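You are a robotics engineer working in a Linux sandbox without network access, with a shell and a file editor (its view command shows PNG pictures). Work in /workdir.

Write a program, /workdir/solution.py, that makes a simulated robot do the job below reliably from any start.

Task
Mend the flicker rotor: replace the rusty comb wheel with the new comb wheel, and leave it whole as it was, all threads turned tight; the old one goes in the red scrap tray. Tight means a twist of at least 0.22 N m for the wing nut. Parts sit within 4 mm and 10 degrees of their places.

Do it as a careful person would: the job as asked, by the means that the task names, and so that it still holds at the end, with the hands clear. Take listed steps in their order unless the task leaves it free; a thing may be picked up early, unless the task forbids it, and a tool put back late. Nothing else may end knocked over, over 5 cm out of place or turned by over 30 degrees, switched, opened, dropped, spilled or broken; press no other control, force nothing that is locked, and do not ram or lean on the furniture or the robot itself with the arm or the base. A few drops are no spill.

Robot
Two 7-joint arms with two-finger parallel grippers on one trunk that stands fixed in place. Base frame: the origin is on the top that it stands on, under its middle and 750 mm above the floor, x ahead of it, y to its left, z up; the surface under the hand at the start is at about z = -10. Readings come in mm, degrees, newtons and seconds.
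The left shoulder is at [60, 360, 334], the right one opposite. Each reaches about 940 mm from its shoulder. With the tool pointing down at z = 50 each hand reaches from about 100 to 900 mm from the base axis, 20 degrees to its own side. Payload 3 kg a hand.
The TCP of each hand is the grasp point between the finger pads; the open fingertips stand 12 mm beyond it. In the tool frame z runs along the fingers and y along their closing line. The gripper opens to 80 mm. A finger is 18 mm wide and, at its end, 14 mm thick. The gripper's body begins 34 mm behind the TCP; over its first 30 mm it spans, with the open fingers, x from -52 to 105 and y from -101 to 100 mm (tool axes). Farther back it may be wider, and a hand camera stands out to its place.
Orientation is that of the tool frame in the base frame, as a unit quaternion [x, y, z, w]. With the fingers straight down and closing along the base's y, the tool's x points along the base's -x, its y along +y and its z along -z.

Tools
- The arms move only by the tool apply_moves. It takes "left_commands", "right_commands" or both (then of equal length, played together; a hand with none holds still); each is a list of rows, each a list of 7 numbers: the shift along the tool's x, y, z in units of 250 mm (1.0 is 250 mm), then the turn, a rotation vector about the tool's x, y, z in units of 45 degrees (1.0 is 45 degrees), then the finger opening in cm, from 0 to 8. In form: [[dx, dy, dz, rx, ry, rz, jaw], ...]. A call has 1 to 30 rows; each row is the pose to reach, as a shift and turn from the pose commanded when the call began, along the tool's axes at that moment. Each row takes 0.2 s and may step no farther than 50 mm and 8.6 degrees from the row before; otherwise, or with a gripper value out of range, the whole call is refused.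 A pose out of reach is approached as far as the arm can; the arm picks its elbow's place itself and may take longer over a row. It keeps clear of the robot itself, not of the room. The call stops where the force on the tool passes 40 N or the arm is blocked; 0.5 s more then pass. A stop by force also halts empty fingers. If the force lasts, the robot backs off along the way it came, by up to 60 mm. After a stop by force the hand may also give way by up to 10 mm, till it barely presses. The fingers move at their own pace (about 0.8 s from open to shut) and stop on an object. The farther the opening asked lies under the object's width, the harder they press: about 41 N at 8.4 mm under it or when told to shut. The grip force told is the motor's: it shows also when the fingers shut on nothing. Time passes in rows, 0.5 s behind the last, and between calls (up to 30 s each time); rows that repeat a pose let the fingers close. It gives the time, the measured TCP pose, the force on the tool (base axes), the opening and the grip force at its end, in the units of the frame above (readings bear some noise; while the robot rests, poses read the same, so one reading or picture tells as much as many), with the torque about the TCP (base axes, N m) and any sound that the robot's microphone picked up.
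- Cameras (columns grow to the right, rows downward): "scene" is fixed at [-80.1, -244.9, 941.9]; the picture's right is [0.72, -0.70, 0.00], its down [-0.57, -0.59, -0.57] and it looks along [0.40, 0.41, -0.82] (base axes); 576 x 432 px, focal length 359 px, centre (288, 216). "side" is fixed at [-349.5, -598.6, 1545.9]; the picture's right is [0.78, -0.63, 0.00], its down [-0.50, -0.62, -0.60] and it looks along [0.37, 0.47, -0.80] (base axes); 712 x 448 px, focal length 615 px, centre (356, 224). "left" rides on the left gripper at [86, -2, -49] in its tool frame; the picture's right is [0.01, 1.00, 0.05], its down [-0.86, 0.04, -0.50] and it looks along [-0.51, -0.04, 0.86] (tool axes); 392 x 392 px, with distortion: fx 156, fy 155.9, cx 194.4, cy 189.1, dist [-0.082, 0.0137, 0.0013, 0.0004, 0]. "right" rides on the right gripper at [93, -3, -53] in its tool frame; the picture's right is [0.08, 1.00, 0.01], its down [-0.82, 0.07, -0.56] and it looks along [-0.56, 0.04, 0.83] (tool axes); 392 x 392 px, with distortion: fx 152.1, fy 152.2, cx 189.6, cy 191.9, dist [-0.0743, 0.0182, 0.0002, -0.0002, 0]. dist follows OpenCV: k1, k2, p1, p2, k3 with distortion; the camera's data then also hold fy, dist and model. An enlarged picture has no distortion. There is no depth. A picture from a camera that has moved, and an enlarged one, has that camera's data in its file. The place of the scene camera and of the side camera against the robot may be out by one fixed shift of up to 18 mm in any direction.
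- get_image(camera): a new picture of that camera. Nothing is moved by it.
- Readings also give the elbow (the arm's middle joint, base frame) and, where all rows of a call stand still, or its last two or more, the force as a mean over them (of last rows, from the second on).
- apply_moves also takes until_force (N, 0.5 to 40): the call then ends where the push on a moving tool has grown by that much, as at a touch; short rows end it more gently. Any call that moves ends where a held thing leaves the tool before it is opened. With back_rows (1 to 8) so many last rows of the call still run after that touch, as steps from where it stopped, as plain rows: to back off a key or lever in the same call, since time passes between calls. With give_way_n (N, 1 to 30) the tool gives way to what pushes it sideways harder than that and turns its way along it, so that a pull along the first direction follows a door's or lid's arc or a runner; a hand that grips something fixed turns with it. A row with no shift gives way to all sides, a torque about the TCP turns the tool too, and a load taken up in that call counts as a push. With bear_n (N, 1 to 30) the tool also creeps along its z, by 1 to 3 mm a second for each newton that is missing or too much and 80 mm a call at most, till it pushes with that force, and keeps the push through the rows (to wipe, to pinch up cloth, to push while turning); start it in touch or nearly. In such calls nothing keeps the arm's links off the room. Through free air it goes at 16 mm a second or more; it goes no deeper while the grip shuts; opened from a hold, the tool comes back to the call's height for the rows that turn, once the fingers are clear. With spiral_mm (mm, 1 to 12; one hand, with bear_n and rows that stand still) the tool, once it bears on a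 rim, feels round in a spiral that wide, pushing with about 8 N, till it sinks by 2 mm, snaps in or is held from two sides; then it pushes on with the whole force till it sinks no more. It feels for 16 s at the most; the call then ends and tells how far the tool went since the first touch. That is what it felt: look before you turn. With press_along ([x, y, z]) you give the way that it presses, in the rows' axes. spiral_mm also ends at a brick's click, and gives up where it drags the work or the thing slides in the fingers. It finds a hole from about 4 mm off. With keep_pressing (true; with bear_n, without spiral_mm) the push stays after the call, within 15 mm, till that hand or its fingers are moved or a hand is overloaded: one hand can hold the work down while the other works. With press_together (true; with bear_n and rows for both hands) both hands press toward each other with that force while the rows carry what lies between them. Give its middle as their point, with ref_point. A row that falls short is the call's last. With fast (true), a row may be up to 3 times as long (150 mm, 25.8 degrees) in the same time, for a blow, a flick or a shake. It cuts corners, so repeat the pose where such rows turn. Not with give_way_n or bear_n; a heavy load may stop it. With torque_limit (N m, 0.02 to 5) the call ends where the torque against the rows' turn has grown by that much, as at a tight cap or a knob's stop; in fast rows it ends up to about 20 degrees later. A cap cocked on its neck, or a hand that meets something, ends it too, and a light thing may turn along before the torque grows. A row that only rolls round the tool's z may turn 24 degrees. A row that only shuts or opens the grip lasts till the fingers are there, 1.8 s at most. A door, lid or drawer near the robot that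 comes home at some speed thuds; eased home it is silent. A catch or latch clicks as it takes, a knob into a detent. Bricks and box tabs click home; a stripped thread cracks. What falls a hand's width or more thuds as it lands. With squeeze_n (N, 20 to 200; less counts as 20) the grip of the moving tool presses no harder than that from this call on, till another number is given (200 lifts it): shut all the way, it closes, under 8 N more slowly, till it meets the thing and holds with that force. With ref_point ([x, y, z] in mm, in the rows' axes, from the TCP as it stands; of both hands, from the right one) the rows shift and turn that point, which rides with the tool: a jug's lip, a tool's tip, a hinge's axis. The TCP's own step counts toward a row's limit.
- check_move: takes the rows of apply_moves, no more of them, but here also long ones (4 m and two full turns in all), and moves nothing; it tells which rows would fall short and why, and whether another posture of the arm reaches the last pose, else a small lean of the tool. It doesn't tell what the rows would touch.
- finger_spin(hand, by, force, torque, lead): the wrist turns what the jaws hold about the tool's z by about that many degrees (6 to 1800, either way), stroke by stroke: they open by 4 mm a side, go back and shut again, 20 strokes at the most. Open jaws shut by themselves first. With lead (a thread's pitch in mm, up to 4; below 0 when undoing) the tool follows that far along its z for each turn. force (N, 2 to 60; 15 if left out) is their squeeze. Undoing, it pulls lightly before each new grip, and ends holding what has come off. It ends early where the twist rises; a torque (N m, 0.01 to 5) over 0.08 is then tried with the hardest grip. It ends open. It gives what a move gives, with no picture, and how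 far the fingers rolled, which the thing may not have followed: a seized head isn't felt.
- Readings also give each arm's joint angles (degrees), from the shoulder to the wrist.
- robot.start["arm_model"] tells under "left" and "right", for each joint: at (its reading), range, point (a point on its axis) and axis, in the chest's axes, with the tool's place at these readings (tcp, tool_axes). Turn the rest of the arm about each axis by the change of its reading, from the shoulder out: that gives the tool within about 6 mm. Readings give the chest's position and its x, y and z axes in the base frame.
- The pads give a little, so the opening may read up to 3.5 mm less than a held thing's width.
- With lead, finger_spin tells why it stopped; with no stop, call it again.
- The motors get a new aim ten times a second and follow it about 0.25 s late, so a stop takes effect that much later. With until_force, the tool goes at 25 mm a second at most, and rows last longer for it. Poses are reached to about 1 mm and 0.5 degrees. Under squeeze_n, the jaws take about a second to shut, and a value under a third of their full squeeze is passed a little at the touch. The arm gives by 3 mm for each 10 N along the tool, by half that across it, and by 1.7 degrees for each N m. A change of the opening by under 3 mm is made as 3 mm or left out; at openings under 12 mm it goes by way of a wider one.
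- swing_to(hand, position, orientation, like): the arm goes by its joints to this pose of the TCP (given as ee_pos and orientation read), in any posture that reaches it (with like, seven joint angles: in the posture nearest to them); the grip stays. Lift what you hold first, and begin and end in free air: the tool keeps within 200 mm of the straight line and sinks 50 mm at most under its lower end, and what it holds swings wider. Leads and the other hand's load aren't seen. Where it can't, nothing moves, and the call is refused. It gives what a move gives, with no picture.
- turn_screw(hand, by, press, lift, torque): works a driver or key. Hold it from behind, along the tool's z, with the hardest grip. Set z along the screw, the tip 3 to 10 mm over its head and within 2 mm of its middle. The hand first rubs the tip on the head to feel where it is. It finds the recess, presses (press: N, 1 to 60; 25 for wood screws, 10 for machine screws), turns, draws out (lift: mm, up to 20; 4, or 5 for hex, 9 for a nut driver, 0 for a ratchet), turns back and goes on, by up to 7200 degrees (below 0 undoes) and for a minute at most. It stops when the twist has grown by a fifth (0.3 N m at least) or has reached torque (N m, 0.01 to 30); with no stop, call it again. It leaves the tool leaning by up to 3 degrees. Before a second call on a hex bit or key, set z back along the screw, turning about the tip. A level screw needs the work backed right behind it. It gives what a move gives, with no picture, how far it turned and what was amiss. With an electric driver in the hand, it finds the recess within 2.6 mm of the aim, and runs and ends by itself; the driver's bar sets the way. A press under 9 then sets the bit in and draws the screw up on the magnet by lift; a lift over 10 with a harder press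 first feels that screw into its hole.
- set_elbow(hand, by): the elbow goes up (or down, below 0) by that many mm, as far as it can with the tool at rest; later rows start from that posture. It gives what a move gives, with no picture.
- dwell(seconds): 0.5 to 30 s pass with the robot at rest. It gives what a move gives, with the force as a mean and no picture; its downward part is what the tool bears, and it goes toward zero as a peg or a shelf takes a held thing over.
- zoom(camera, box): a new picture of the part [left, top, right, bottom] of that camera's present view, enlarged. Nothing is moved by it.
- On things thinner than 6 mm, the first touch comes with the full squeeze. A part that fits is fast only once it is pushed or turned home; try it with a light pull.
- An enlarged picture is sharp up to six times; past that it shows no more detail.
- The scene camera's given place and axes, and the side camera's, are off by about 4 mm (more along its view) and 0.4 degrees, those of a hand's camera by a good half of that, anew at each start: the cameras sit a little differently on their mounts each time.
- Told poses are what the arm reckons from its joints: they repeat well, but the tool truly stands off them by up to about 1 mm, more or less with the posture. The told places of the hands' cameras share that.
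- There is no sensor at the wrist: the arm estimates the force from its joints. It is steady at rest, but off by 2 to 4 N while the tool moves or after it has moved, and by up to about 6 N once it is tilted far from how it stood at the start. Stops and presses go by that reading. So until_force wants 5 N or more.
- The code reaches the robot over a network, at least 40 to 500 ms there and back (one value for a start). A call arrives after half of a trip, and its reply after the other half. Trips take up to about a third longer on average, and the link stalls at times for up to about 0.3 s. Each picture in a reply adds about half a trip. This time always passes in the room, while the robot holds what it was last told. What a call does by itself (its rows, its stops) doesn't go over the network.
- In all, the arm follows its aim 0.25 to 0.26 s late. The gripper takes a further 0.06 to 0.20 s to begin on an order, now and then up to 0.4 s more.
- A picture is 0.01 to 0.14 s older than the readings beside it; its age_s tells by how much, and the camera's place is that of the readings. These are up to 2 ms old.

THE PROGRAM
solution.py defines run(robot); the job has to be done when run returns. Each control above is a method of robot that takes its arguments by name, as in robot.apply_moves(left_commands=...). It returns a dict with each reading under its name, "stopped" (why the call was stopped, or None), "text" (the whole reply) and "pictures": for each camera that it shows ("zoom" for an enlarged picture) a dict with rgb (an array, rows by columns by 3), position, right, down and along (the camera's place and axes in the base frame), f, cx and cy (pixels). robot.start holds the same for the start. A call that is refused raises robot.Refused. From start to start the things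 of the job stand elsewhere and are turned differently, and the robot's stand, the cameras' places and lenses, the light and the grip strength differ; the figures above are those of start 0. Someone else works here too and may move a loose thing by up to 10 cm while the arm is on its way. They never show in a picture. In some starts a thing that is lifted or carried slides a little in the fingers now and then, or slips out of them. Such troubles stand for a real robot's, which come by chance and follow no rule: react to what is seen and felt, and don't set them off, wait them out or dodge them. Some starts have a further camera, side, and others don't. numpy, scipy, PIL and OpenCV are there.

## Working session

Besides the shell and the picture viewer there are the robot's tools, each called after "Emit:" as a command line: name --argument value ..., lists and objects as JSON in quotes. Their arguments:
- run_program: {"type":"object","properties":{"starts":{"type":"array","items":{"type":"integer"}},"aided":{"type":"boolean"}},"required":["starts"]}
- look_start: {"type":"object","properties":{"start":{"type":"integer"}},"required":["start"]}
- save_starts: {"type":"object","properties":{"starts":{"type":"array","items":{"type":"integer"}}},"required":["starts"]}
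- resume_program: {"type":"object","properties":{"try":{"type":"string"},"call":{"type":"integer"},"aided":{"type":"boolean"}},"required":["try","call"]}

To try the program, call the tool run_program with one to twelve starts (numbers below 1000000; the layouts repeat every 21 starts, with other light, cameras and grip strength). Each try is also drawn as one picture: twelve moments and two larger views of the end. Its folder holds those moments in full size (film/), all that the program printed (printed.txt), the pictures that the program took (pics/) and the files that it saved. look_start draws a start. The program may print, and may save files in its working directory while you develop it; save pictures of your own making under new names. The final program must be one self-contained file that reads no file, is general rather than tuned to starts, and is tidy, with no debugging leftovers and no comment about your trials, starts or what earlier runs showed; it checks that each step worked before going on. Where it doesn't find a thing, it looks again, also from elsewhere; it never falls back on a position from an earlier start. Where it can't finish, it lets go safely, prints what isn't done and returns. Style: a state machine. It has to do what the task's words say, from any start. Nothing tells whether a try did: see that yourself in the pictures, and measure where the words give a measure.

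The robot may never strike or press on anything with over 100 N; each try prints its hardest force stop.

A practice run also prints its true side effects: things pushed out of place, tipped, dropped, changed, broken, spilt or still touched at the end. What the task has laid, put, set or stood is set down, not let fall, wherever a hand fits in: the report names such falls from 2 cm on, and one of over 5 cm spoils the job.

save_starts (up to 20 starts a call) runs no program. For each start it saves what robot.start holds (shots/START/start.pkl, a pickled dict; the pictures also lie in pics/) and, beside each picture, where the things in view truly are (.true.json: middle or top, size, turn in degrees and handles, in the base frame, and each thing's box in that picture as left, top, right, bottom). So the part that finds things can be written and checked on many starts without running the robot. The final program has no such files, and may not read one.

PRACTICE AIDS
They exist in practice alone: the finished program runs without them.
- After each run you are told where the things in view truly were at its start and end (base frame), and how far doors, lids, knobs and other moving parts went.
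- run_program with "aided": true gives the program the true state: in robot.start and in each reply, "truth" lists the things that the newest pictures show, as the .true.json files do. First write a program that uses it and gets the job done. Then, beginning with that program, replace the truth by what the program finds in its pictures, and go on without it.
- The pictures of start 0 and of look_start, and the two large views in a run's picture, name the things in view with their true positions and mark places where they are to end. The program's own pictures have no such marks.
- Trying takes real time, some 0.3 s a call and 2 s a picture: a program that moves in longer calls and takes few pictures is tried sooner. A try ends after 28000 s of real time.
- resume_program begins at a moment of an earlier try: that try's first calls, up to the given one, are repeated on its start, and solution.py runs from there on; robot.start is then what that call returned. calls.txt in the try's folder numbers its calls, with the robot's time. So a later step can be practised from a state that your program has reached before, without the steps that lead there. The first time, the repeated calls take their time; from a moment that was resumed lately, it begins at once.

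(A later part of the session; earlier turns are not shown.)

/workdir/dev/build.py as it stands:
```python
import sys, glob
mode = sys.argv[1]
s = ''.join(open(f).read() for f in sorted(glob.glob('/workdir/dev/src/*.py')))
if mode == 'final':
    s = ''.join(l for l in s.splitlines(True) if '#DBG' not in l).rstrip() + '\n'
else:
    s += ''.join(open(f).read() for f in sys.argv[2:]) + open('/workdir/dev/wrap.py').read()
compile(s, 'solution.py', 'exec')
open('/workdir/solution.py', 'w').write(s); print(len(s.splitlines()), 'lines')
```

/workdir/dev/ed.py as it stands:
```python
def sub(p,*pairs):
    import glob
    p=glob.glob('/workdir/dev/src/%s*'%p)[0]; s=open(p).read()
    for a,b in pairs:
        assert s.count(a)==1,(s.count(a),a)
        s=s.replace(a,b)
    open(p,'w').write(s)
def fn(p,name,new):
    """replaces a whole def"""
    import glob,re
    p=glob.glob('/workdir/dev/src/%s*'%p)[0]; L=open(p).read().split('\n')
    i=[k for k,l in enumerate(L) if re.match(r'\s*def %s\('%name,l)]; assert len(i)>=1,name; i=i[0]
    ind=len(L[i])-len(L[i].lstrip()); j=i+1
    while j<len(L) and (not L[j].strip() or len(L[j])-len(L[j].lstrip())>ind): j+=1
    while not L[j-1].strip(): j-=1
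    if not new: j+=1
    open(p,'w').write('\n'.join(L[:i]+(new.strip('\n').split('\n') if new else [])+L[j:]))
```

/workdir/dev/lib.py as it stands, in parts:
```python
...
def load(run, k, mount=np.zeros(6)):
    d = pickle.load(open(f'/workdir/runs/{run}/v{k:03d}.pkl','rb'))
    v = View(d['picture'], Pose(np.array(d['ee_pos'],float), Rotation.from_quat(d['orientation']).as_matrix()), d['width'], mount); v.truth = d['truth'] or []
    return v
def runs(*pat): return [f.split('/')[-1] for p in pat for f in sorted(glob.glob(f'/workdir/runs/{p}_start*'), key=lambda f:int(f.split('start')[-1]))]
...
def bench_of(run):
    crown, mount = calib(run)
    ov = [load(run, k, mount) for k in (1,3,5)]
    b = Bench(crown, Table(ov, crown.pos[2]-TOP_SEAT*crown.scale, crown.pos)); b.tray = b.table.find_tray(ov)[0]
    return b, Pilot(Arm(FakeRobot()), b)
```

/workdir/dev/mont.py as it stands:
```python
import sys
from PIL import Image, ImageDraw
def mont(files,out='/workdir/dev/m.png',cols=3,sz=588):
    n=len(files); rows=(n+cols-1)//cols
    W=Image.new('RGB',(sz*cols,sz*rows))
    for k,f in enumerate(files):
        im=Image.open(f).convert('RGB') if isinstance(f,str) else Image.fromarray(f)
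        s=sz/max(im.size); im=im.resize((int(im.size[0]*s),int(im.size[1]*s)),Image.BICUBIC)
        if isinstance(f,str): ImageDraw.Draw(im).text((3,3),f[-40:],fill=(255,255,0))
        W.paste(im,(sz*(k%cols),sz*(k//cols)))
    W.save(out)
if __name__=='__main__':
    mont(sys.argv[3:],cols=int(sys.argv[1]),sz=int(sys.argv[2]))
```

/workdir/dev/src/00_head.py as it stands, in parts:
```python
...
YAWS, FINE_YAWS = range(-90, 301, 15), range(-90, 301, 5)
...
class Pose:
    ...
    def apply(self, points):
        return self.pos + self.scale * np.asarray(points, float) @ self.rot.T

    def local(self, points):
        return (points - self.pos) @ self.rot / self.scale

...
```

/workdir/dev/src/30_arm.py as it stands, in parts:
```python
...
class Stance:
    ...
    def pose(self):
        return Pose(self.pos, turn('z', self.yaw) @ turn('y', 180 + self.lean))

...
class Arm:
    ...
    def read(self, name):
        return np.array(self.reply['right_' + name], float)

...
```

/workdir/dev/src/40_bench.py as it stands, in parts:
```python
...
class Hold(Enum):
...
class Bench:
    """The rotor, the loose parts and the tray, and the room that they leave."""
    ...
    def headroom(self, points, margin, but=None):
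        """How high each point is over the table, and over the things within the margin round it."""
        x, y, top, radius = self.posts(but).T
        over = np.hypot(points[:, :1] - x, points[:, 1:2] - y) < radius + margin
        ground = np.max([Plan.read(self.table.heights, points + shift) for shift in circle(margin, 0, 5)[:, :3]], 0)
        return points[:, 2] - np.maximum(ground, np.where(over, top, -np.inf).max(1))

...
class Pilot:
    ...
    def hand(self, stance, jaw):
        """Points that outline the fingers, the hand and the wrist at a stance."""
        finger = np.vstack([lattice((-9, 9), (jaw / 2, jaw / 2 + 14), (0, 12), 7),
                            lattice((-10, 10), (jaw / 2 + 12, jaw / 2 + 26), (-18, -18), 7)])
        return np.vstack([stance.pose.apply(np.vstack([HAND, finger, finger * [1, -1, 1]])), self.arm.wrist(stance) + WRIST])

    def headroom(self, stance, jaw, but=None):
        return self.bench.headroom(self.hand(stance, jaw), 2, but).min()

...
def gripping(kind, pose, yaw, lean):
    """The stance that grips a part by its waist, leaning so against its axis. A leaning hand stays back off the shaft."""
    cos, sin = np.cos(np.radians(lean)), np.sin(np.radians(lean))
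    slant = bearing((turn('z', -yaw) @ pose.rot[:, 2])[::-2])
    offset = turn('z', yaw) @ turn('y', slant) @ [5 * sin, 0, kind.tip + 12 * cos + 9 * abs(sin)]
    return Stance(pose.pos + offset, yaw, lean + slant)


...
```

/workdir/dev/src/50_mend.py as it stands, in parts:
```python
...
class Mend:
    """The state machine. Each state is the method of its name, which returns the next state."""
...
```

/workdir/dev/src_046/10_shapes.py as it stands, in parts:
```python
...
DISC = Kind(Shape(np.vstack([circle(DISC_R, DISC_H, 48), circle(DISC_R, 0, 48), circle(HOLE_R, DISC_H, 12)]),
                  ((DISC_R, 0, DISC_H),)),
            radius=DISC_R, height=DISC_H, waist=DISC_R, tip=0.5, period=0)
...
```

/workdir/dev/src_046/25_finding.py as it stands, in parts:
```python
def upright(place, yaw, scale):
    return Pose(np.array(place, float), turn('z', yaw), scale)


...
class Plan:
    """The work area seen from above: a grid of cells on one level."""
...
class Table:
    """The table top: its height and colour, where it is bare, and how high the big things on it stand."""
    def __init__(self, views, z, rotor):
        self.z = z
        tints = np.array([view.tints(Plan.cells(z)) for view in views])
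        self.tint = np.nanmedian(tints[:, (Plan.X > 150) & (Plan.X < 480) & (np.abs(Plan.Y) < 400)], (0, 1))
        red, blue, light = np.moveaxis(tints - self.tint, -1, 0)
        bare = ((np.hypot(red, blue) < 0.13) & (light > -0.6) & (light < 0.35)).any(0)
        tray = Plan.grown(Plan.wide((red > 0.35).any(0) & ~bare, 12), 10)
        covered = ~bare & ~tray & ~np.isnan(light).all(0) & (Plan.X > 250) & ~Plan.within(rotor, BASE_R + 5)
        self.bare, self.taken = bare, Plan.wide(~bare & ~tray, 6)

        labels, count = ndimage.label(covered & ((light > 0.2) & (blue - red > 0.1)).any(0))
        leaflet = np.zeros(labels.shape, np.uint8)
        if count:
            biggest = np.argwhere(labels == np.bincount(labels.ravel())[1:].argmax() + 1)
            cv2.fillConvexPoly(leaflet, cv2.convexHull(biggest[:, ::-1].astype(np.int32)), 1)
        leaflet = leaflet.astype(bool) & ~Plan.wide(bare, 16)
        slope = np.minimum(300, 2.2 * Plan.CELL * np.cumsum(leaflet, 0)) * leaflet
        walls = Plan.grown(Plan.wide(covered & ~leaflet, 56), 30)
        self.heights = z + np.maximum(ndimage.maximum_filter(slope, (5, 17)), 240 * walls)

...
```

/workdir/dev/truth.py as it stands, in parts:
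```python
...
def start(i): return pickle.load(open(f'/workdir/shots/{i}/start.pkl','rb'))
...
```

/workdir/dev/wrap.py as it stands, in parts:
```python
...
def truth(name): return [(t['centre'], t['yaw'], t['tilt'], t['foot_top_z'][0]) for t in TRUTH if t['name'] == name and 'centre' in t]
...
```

```bash
cd /workdir/dev && cat > x8.py <<'EOF'

# dev harness: lays the disc once in the gap between rotor and leaflet
_park8, _spots8, _done8 = Mend.park, Bench.parking_spots, []
def _p8(self):
    global YAWS
    if self.part.kind is not DISC or _done8: return _park8(self)
    _done8.append(1); keep, bare = YAWS, Table.is_bare
    YAWS, Table.is_bare, Bench.parking_spots = FINE_YAWS, lambda *a: True, lambda b, part: [np.array([434, -105, b.table.z])]
    try: return _park8(self)
    finally:
        YAWS, Table.is_bare, Bench.parking_spots = keep, bare, _spots8
        print('disc laid at', truth('end disc'))
Mend.park = _p8
_gf = Mend.grip_for
def _gf2(self, part, holds):
    r = _gf(self, part, holds)
    if part.hold is not Hold.PROPER: print('  ', part.hold.name, 'yaw', r[0].yaw, 'lean', r[1])
    return r
Mend.grip_for = _gf2
EOF
cd /workdir && python3 dev/build.py dev dev/x8.py; sed -n '/STATE MEASURE/,/STATE DECIDE/p' runs/047_start49/log.txt | grep -v check | cut -c1-170 | head -30
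```

```text
1817 lines
STATE MEASURE None
    14 apply 5  t 24.2 [228.6 147.1 339.5] yaw 20.1 lean 0.0 F [ 0.5 -0.9 -0.2] Tz -0.12 w 80.0 J 47 -2 23 120 1 62
    15 apply 2  t 25.2 [229.  147.3 286.8] yaw 20.1 lean 0.1 F [-0.3  1.6  0.5] Tz -0.16 w 80.0 J 47 0 23 124 0 54
    16 zoom v007 {'box': [150, 107, 251, 208]}
    18 apply 1  t 27.8 [232.4 148.2 286.7] yaw 20.1 lean 0.1 F [-0.3  0.4 -1. ] Tz -0.03 w 80.0 J 47 1 23 124 0 54
    19 apply 3  t 28.9 [232.  148.1 185.8] yaw 20.1 lean -0.1 F [-0.3  0.7  0.4] Tz 0.05 w 80.0 J 48 10 23 129 -6 40
    20 zoom v008 {'box': [130, 133, 267, 270]}
    22 apply 12  t 32.2 [232.6 148.6 186.5] yaw 109.8 lean 0.1 F [ 0.4  0.9 -1.2] Tz -0.15 w 80.0 J 41 11 30 129 -9 41
    23 zoom v009 {'box': [133, 132, 270, 269]}
    25 apply 12  t 35.4 [232.6 147.8 186.7] yaw 199.9 lean 0.1 F [2.1 1.6 0.9] Tz 0.08 w 80.0 J 29 13 42 129 -13 41
    26 zoom v010 {'box': [132, 134, 268, 270]}
    28 apply 17  t 39.7 [239.8 176.9 187.3] yaw 75.1 lean 35.1 F [ 1.8  2.2 -0.4] Tz -0.07 w 80.0 J 54 36 21 88 -11 92
    29 zoom v011 {'box': [136, 149, 262, 275]}
    31 apply 7  t 41.9 [225.3 128.7 187. ] yaw 69.6 lean -20.3 F [0.7 0.1 0.1] Tz -0.03 w 80.0 J 46 3 23 147 -9 9
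    32 apply 1  t 42.7 [225.4 129.1 181.1] yaw 70.3 lean -19.8 F [ 0.4 -0.6  0.1] Tz 0.01 w 80.0 J 46 4 23 146 -9 9
    33 zoom v012 {'box': [130, 130, 270, 270]}
    35 apply 1  t 43.8 [224.8 129.5 196.7] yaw 70.3 lean -19.8 F [ 0.   0.7 -1.1] Tz 0.0 w 80.0 J 45 2 25 146 -4 11
    36 apply 3  t 44.9 [194.3  43.9 196.3] yaw 69.8 lean -0.2 F [ 0.4  1.2 -1.3] Tz -0.08 w 80.0 J 46 -8 26 150 5 37
    37 zoom v013 {'box': [152, 217, 248, 313]}
crown [232.9 148.8 112.8] 8.6 99.63 [-3.5  0.1 -2.5 -0.2  0.2  0.1] [0.67, 0.56, 0.7, 0.65, 0.65, 0.64, 0.64] [([233.0, 149.0, 65.0], -81.0, 0, 57.0), ([77.0, 209.0, 5.0]
reds [-0.11, 0.25, -0.14] tray [ 208. -132.   -3.] 85 0.96
new wheel [array([ 76.3, 209.9,  -2.9]), array([ 75.6, 209.7,  -2.9])]
STATE DECIDE new wheel
```

Emit:
run_program --starts '[47]' --aided true

```text
start 47: the program ran to its end; ended at 640 s after 424 calls; force stops 0; side effects: none; picture: runs/048_start47/film.png
truly, at the start (base frame, mm): comb wheel middle [335.0, -36.0, 58.0], turned -95.0 degrees; comb wheel middle [221.0, 105.0, 0.0], turned 52.0 degrees; brass spacer middle [335.0, -36.0, 100.0], turned -95.0 degrees; comb wheel middle [335.0, -36.0, 113.0], turned -95.0 degrees; end disc middle [335.0, -36.0, 124.0], turned -95.0 degrees; wing nut middle [335.0, -36.0, 138.0], turned 166.0 degrees; rusty comb wheel middle [335.0, -36.0, 86.0], turned -95.0 degrees; red scrap tray inside top [245.0, -247.0, -4.0], turned -124.0 degrees; leaflet middle [571.0, -40.0, 133.0], turned -82.0 degrees; red scrap tray middle [245.0, -247.0, 7.0], turned -124.0 degrees
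truly, at the end (base frame, mm): comb wheel middle [335.0, -36.0, 58.0], turned -97.0 degrees; comb wheel middle [335.0, -36.0, 86.0], turned 80.0 degrees; brass spacer middle [335.0, -36.0, 99.0], turned -86.0 degrees; comb wheel middle [335.0, -36.0, 113.0], turned -101.0 degrees; end disc middle [335.0, -36.0, 123.0], turned -128.0 degrees; wing nut middle [335.0, -36.0, 137.0], turned -96.0 degrees; rusty comb wheel middle [245.0, -248.0, 4.0], turned -175.0 degrees; red scrap tray inside top [245.0, -247.0, -4.0], turned -124.0 degrees; red scrap tray middle [245.0, -247.0, 7.0], turned -124.0 degrees; leaflet middle [571.0, -40.0, 133.0], turned -82.0 degrees
disc laid at [([335.0, -36.0, 124.0], -95.0, 0, 121.0)]
Setback in step PARK with the end disc: there is no room for the end disc.
The rotor is mended, its nut tightened with 0.91 N m; the rusty wheel is in the tray.
```

```bash
cd /workdir/dev && ./lg 048_start47 "STATE PARK end disc" 1 8 | cut -c1-220 | head -30; cat > t10.py <<'EOF'
from lib import *
b,p=bench_of('048_start47'); sc=b.crown.scale; print(b.crown.pos,sc,b.table.z)
nut=b.stack.pop(); disc=b.stack.pop(); disc.pose=upright([434,-105,b.table.z],0,sc); nut.pose=upright([339,184,b.table.z],98,sc); b.loose+=[disc,nut]
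for y in (-150,-105,-50,0): print(y,[int(Plan.read(b.table.heights,np.array([x,y,0.]))-b.table.z) for x in range(440,521,4)])
for lean in (0,-4,-8,4):
    out=[]
    for yaw in range(-90,301,5):
        s=gripping(DISC,disc.pose,yaw,lean); pts=p.hand(s,disc.jaw); h=b.headroom(pts,2,disc); k=h.argmin()
        if h[k]>-32: out.append((yaw,round(h[k],1),s.pose.local(pts[k]).round().astype(int).tolist()))
    print(lean,out)
EOF
python3 t10.py
```

```text
STATE DECIDE end disc
STATE PARK end disc
TROUBLE PARK there is no room for the end disc
STATE RECOVER end disc
 138 apply 3 {uf25} t 195.5 [334.7 -36. 189.2] yaw 104.8 lean -0.1 w 33.6 
STATE DECIDE end disc
STATE PARK end disc
 141 apply 15 t 199.6 [ 400.4 -163.5 189.5] yaw -14.9 lean 0.6 w 33.6 
 142 apply 2 t 200.6 [ 400. -164.2 148.9] yaw -14.9 lean -0.1 w 33.6 
[335.1 -35.9 106.7] 1.02125 -7.169375000000002
-150 [0, 0, 0, 0, 0, 0, 0, 0, 8, 17, 26, 35, 44, 52, 61, 70, 79, 88, 96, 105, 114]
-105 [0, 0, 0, 0, 0, 0, 8, 17, 26, 35, 44, 52, 61, 70, 79, 88, 96, 105, 114, 123, 132]
-50 [0, 0, 0, 0, 0, 8, 17, 26, 35, 44, 52, 61, 70, 79, 88, 96, 105, 114, 123, 132, 140]
0 [0, 0, 0, 8, 17, 26, 35, 44, 52, 61, 70, 79, 88, 96, 105, 114, 123, 132, 140, 149, 158]
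0 [(5, np.float64(-7.1), [-52, 0, -42]), (10, np.float64(-7.1), [-52, -9, -42]), (15, np.float64(-28.4), [27, 86, -75])]
-4 [(5, np.float64(-3.0), [-52, 18, -42]), (10, np.float64(-5.2), [31, 71, -100])]
-8 [(5, np.float64(-7.5), [31, 63, -100]), (10, np.float64(-31.7), [27, 71, -75])]
4 [(5, np.float64(-19.0), [-52, 0, -42]), (10, np.float64(-19.0), [-52, -9, -42]), (15, np.float64(-19.0), [-52, -9, -42])]
```

```bash
cd /workdir/dev && cat > t12.py <<'EOF'
from lib import *
import os
R={}
for r in runs('03?','04?'):
    s=int(r.split('start')[1])
    if os.path.exists(f'/workdir/runs/{r}/v005.pkl'): R[s]=r
for s,run in sorted(R.items()):
    try: b,p=bench_of(run)
    except Exception as e: continue
    t=[x for k in (1,3,5) for x in load(run,k).truth if x['name']=='leaflet']
    if not t: continue
    t=t[0]; W,D,H=t['size']; P=upright(t['centre'],t['yaw']+90,1)
    m=[]
    for y in np.linspace(-W/2,W/2,21):
        xs=np.arange(-60,60,.5); h=Plan.read(b.table.heights,P.apply(np.c_[xs-D/2,0*xs+y,0*xs]))-b.table.z
        m.append(-xs[np.argmax(h>1)] if (h>1).any() else -99)
    print(s,'yaw',t['yaw']+90,'foot margin min/median/max %.0f %.0f %.0f'%(min(m),np.median(m),max(m)),'D/H %.2f'%(D/H))
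EOF
python3 t12.py
```

```text
1 yaw -5.0 foot margin min/median/max 6 11 14 D/H 0.73
3 yaw -5.0 foot margin min/median/max 8 12 14 D/H 0.73
4 yaw -2.0 foot margin min/median/max 6 10 12 D/H 0.73
7 yaw -2.0 foot margin min/median/max 9 11 13 D/H 0.72
9 yaw -21.0 foot margin min/median/max 2 18 20 D/H 0.72
11 yaw 2.0 foot margin min/median/max 3 6 8 D/H 0.73
12 yaw 9.0 foot margin min/median/max 4 11 14 D/H 0.73
13 yaw 1.0 foot margin min/median/max 3 6 8 D/H 0.73
14 yaw -15.0 foot margin min/median/max 1 13 16 D/H 0.73
16 yaw -4.0 foot margin min/median/max 2 9 12 D/H 0.72
19 yaw 12.0 foot margin min/median/max 6 16 16 D/H 0.73
21 yaw 7.0 foot margin min/median/max 7 12 16 D/H 0.73
22 yaw -5.0 foot margin min/median/max 6 10 12 D/H 0.73
23 yaw 3.0 foot margin min/median/max 8 11 13 D/H 0.73
24 yaw -5.0 foot margin min/median/max 8 10 12 D/H 0.73
25 yaw -2.0 foot margin min/median/max 6 9 12 D/H 0.73
26 yaw 8.0 foot margin min/median/max 4 11 13 D/H 0.73
27 yaw 1.0 foot margin min/median/max 4 6 8 D/H 0.73
28 yaw -2.0 foot margin min/median/max 6 8 11 D/H 0.72
29 yaw -11.0 foot margin min/median/max 7 14 16 D/H 0.73
30 yaw -21.0 foot margin min/median/max 6 20 22 D/H 0.72
31 yaw -4.0 foot margin min/median/max 7 9 12 D/H 0.73
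32 yaw 2.0 foot margin min/median/max 7 9 12 D/H 0.73
33 yaw 9.0 foot margin min/median/max 4 11 14 D/H 0.73
34 yaw 2.0 foot margin min/median/max 6 8 12 D/H 0.73
35 yaw -15.0 foot margin min/median/max 1 11 14 D/H 0.73
36 yaw -19.0 foot margin min/median/max 8 18 22 D/H 0.73
37 yaw -4.0 foot margin min/median/max -2 6 9 D/H 0.72
38 yaw 0.0 foot margin min/median/max 5 5 5 D/H 0.73
39 yaw 18.0 foot margin min/median/max 3 14 16 D/H 0.72
40 yaw 12.0 foot margin min/median/max 6 16 16 D/H 0.73
42 yaw 7.0 foot margin min/median/max 7 12 14 D/H 0.73
43 yaw -5.0 foot margin min/median/max 6 9 11 D/H 0.73
44 yaw 3.0 foot margin min/median/max 8 10 13 D/H 0.73
47 yaw 8.0 foot margin min/median/max 4 12 14 D/H 0.73
49 yaw -2.0 foot margin min/median/max 8 10 12 D/H 0.72
```

```bash
cd /workdir/dev && cat > t13.py <<'EOF'
from lib import *
import json
ims=[]
for st,cam in ((5,'scene'),(7,'scene'),(4,'scene'),(9,'scene')):
    d=pickle.load(open(f'/workdir/shots/{st}/start.pkl','rb'))['pictures'][cam]
    t=json.load(open(glob.glob(f'/workdir/shots/{st}/pics/*{cam}*.true.json')[0])); t=t if isinstance(t,list) else t.get('things',t)
    t=[x for x in t if x['name']=='leaflet']
    if not t: continue
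    t=t[0]; W,D,H=t['size']; P=upright(t['centre'],t['yaw']+90,1)
    im=cv2.resize(d['rgb'],None,fx=2,fy=2); A=np.array([d['right'],d['down'],d['along']])
    for slope,col in ((H/D,(0,255,0)),(2.2,(255,0,0))):
        q=(P.apply([[-D/2,-W/2,-H/2],[-D/2,W/2,-H/2],[-D/2+H/slope,W/2,H/2],[-D/2+H/slope,-W/2,H/2]])-d['position'])@A.T
        px=(q[:,:2]/q[:,2:]*d['f']+[d['cx'],d['cy']])*2
        cv2.polylines(im,[px.astype(np.int32)],True,col,1)
    ims.append(im)
mont(ims,cols=2,sz=700)
EOF
python3 t13.py
```

```text
(no output)
```

View /workdir/dev/m.png

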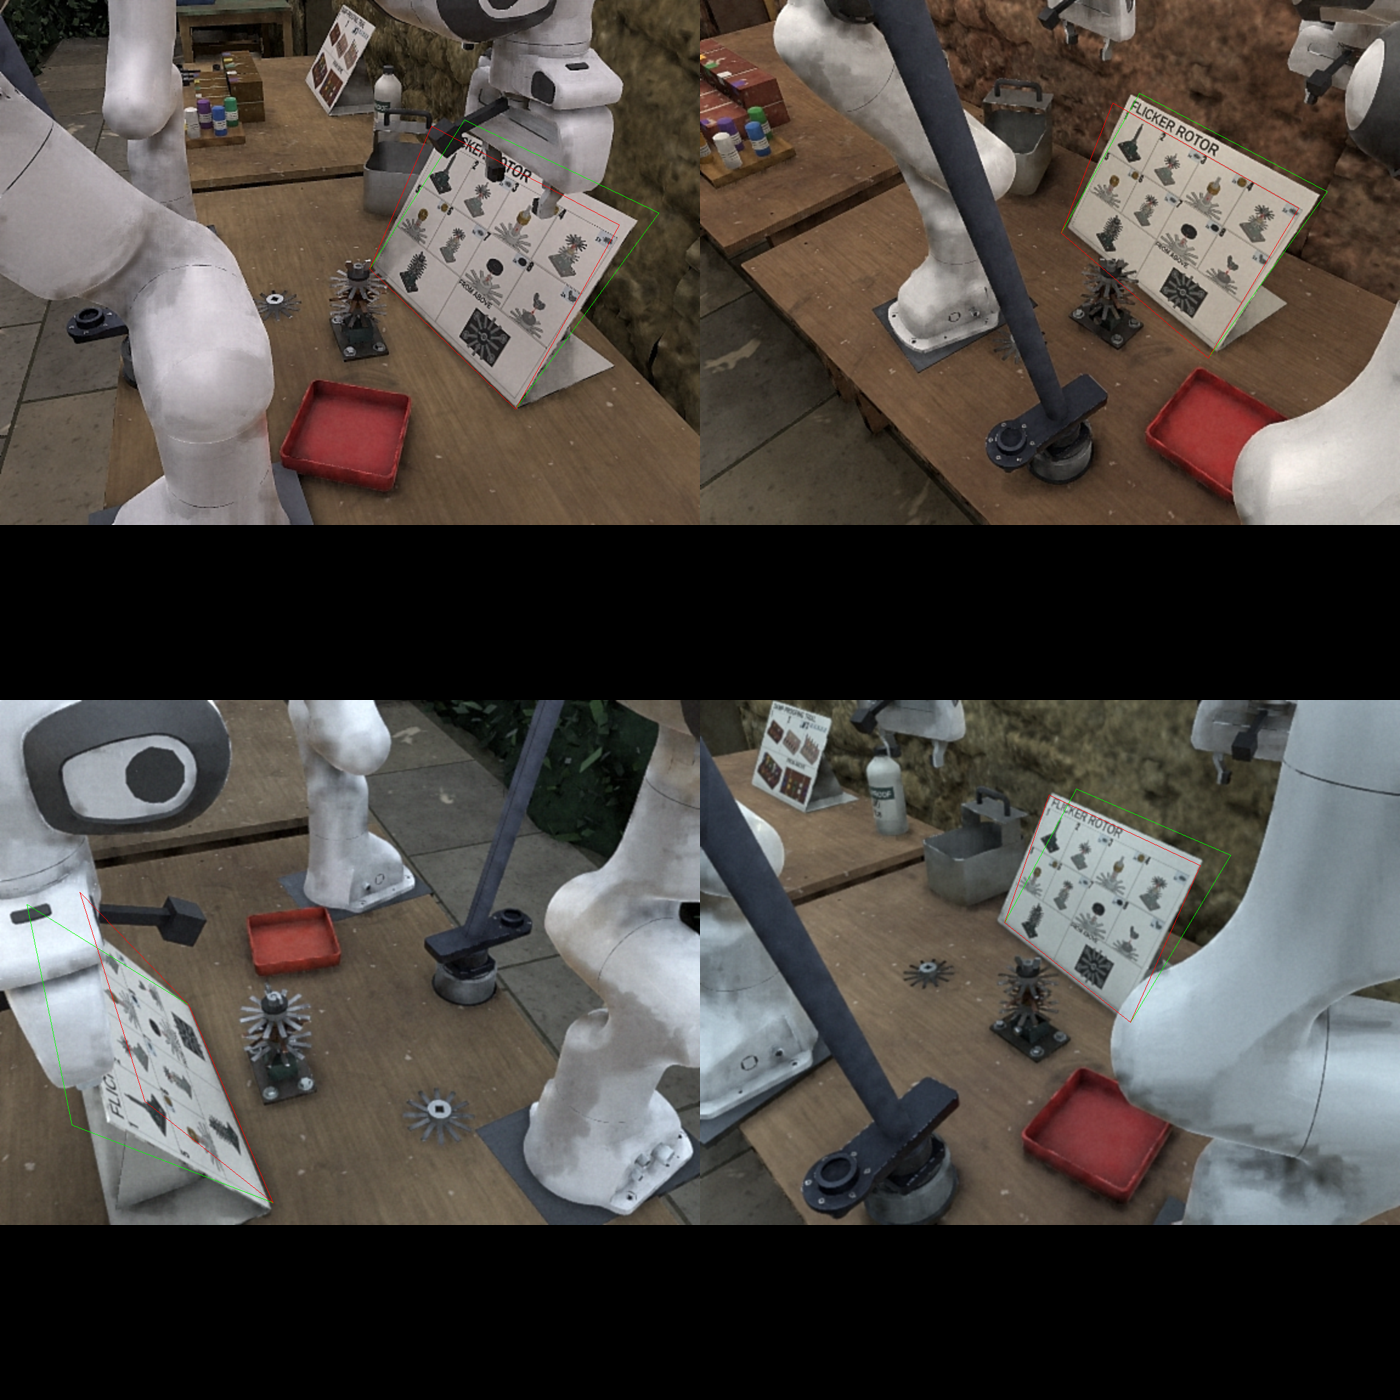

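```bash
cd /workdir/dev && python3 - <<'EOF'
from ed import *
sub('25',("""        slope = np.minimum(300, 2.2 * Plan.CELL * np.cumsum(leaflet, 0)) * leaflet
""","""        depth = Plan.CELL * np.cumsum(leaflet, 0) * leaflet
        slope = np.minimum(300, depth * (1.75 + depth / 300))   # the leaflet leans back; its top gets a wider berth
"""))
EOF
python3 t10.py; python3 t11.py | tail -7; cd /workdir && python3 dev/build.py dev dev/x8.py
```

```text
[335.1 -35.9 106.7] 1.02125 -7.169375000000002
-150 [0, 0, 0, 0, 0, 0, 0, 0, 7, 14, 21, 28, 36, 43, 51, 59, 67, 75, 83, 91, 100]
-105 [0, 0, 0, 0, 0, 0, 7, 14, 21, 28, 36, 43, 51, 59, 67, 75, 83, 91, 100, 108, 117]
-50 [0, 0, 0, 0, 0, 7, 14, 21, 28, 36, 43, 51, 59, 67, 75, 83, 91, 100, 108, 117, 125]
0 [0, 0, 0, 7, 14, 21, 28, 36, 43, 51, 59, 67, 75, 83, 91, 100, 108, 117, 125, 134, 143]
0 [(5, np.float64(0.5), [3, 28, 12]), (10, np.float64(0.5), [9, 28, 12]), (15, np.float64(-28.4), [27, 86, -75])]
-4 [(5, np.float64(0.5), [9, 28, 12]), (10, np.float64(-5.2), [31, 71, -100])]
-8 [(5, np.float64(-7.5), [31, 63, -100]), (10, np.float64(-31.7), [27, 71, -75])]
4 [(5, np.float64(-8.0), [-52, 0, -42]), (10, np.float64(-8.0), [-52, -9, -42]), (15, np.float64(-8.0), [-52, -9, -42])]
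042_start40 [[436, -80], [460, -192], [432, -328], [412, 168]] [0, 0, 0, 0, 0] []
20 layouts; rows new wheel, spacer, top wheel, disc, nut; cols n, miss15, miss5, miss3
[[597   0   0   0]
 [600  13   6   0]
 [600   3   1   0]
 [600  19  10   0]
 [600   2   1   0]]
1818 lines
```

Emit:
run_program --starts '[47]' --aided true

```text
start 47: the program ran to its end; ended at 698 s after 483 calls; force stops 0; side effects: none; picture: runs/049_start47/film.png
truly, at the start (base frame, mm): comb wheel middle [335.0, -36.0, 58.0], turned -95.0 degrees; comb wheel middle [221.0, 105.0, 0.0], turned 52.0 degrees; brass spacer middle [335.0, -36.0, 100.0], turned -95.0 degrees; comb wheel middle [335.0, -36.0, 113.0], turned -95.0 degrees; end disc middle [335.0, -36.0, 124.0], turned -95.0 degrees; wing nut middle [335.0, -36.0, 138.0], turned 166.0 degrees; rusty comb wheel middle [335.0, -36.0, 86.0], turned -95.0 degrees; red scrap tray inside top [245.0, -247.0, -4.0], turned -124.0 degrees; leaflet middle [571.0, -40.0, 133.0], turned -82.0 degrees; red scrap tray middle [245.0, -247.0, 7.0], turned -124.0 degrees
truly, at the end (base frame, mm): comb wheel middle [335.0, -36.0, 58.0], turned -98.0 degrees; comb wheel middle [335.0, -36.0, 85.0], turned 83.0 degrees; brass spacer middle [335.0, -37.0, 99.0], turned -104.0 degrees; comb wheel middle [335.0, -36.0, 113.0], turned -101.0 degrees; end disc middle [335.0, -36.0, 123.0], turned -132.0 degrees; wing nut middle [335.0, -36.0, 137.0], turned -124.0 degrees; rusty comb wheel middle [244.0, -248.0, 4.0], turned -171.0 degrees; red scrap tray inside top [245.0, -247.0, -4.0], turned -124.0 degrees; red scrap tray middle [245.0, -247.0, 7.0], turned -124.0 degrees; leaflet middle [571.0, -40.0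, 133.0], turned -82.0 degrees
disc laid at [([434.0, -104.0, -5.0], 162.0, 0, -8.0)]
Setback in step PUT_ON with the upper spacer: the fingers are empty.
   ANYHOW yaw 5 lean 0
Setback in step PICK_UP with the end disc: the end disc lies badly.
The rotor is mended, its nut tightened with 0.78 N m; the rusty wheel is in the tray.
```

```bash
cd /workdir && python3 dev/build.py final && python3 -B -c "import solution" && awk 'length>125{print FNR": "length}' solution.py; grep -nE "DBG|truth|open\(|pickle|log\('" solution.py; diff dev/solution_046.py solution.py; md5sum solution.py
```

```text
1741 lines
23c23
< YAWS = range(-90, 301, 15)
---
> YAWS, FINE_YAWS = range(-90, 301, 15), range(-90, 301, 5)
29a30,33
> class OutOfReach(Trouble):
>     """The arm cannot get somewhere; nothing has stopped it."""
> 
> 
611c615,616
<         slope = np.minimum(300, 2.2 * Plan.CELL * np.cumsum(leaflet, 0)) * leaflet
---
>         depth = Plan.CELL * np.cumsum(leaflet, 0) * leaflet
>         slope = np.minimum(300, depth * (1.75 + depth / 300))   # the leaflet leans back; its top gets a wider berth
776c781
<                 raise Trouble('the arm fell short')
---
>                 raise OutOfReach('the arm fell short')
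1028c1033
<             raise Trouble('no way leads there')
---
>             raise OutOfReach('no way leads there')
1046c1051
<         rated, here = [], self.arm.stance
---
>         rated, tried, here = [], [], self.arm.stance
1057,1058c1062,1065
<             if self.way_to(self.hover(stance).raised(above), [lowest]):
<                 return stance
---
>             if all(max(stance.off(other)) > 12 for other in tried):
>                 if self.way_to(self.hover(stance).raised(above), [lowest]):
>                     return stance
>                 tried.append(stance)
1090c1097,1099
<     if part.hold is Hold.PROPER and kind is NUT:
---
>     if part.hold is not Hold.PROPER:
>         yaws = FINE_YAWS
>     elif kind is NUT:
1092c1101
<     elif part.hold is Hold.PROPER and pose.tilt > 8:
---
>     elif pose.tilt > 8:
1216,1218c1225,1228
<             if pilot.headroom(stance, OPEN) > 15 and pilot.way_to(stance):
<                 pilot.travel(stance)
<                 views.append(arm.look(crown.pos + 10 * UP, 62))
---
>             if pilot.headroom(stance, OPEN) > 15:
>                 with suppress(OutOfReach):
>                     pilot.travel(stance)
>                     views.append(arm.look(crown.pos + 10 * UP, 62))
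1490c1500
<         raise Trouble(f'the {part.name} is out of reach')
---
>         raise OutOfReach(f'the {part.name} is out of reach')
0e7a4e56325138d8e53667bd1d59bd5a  solution.py
```

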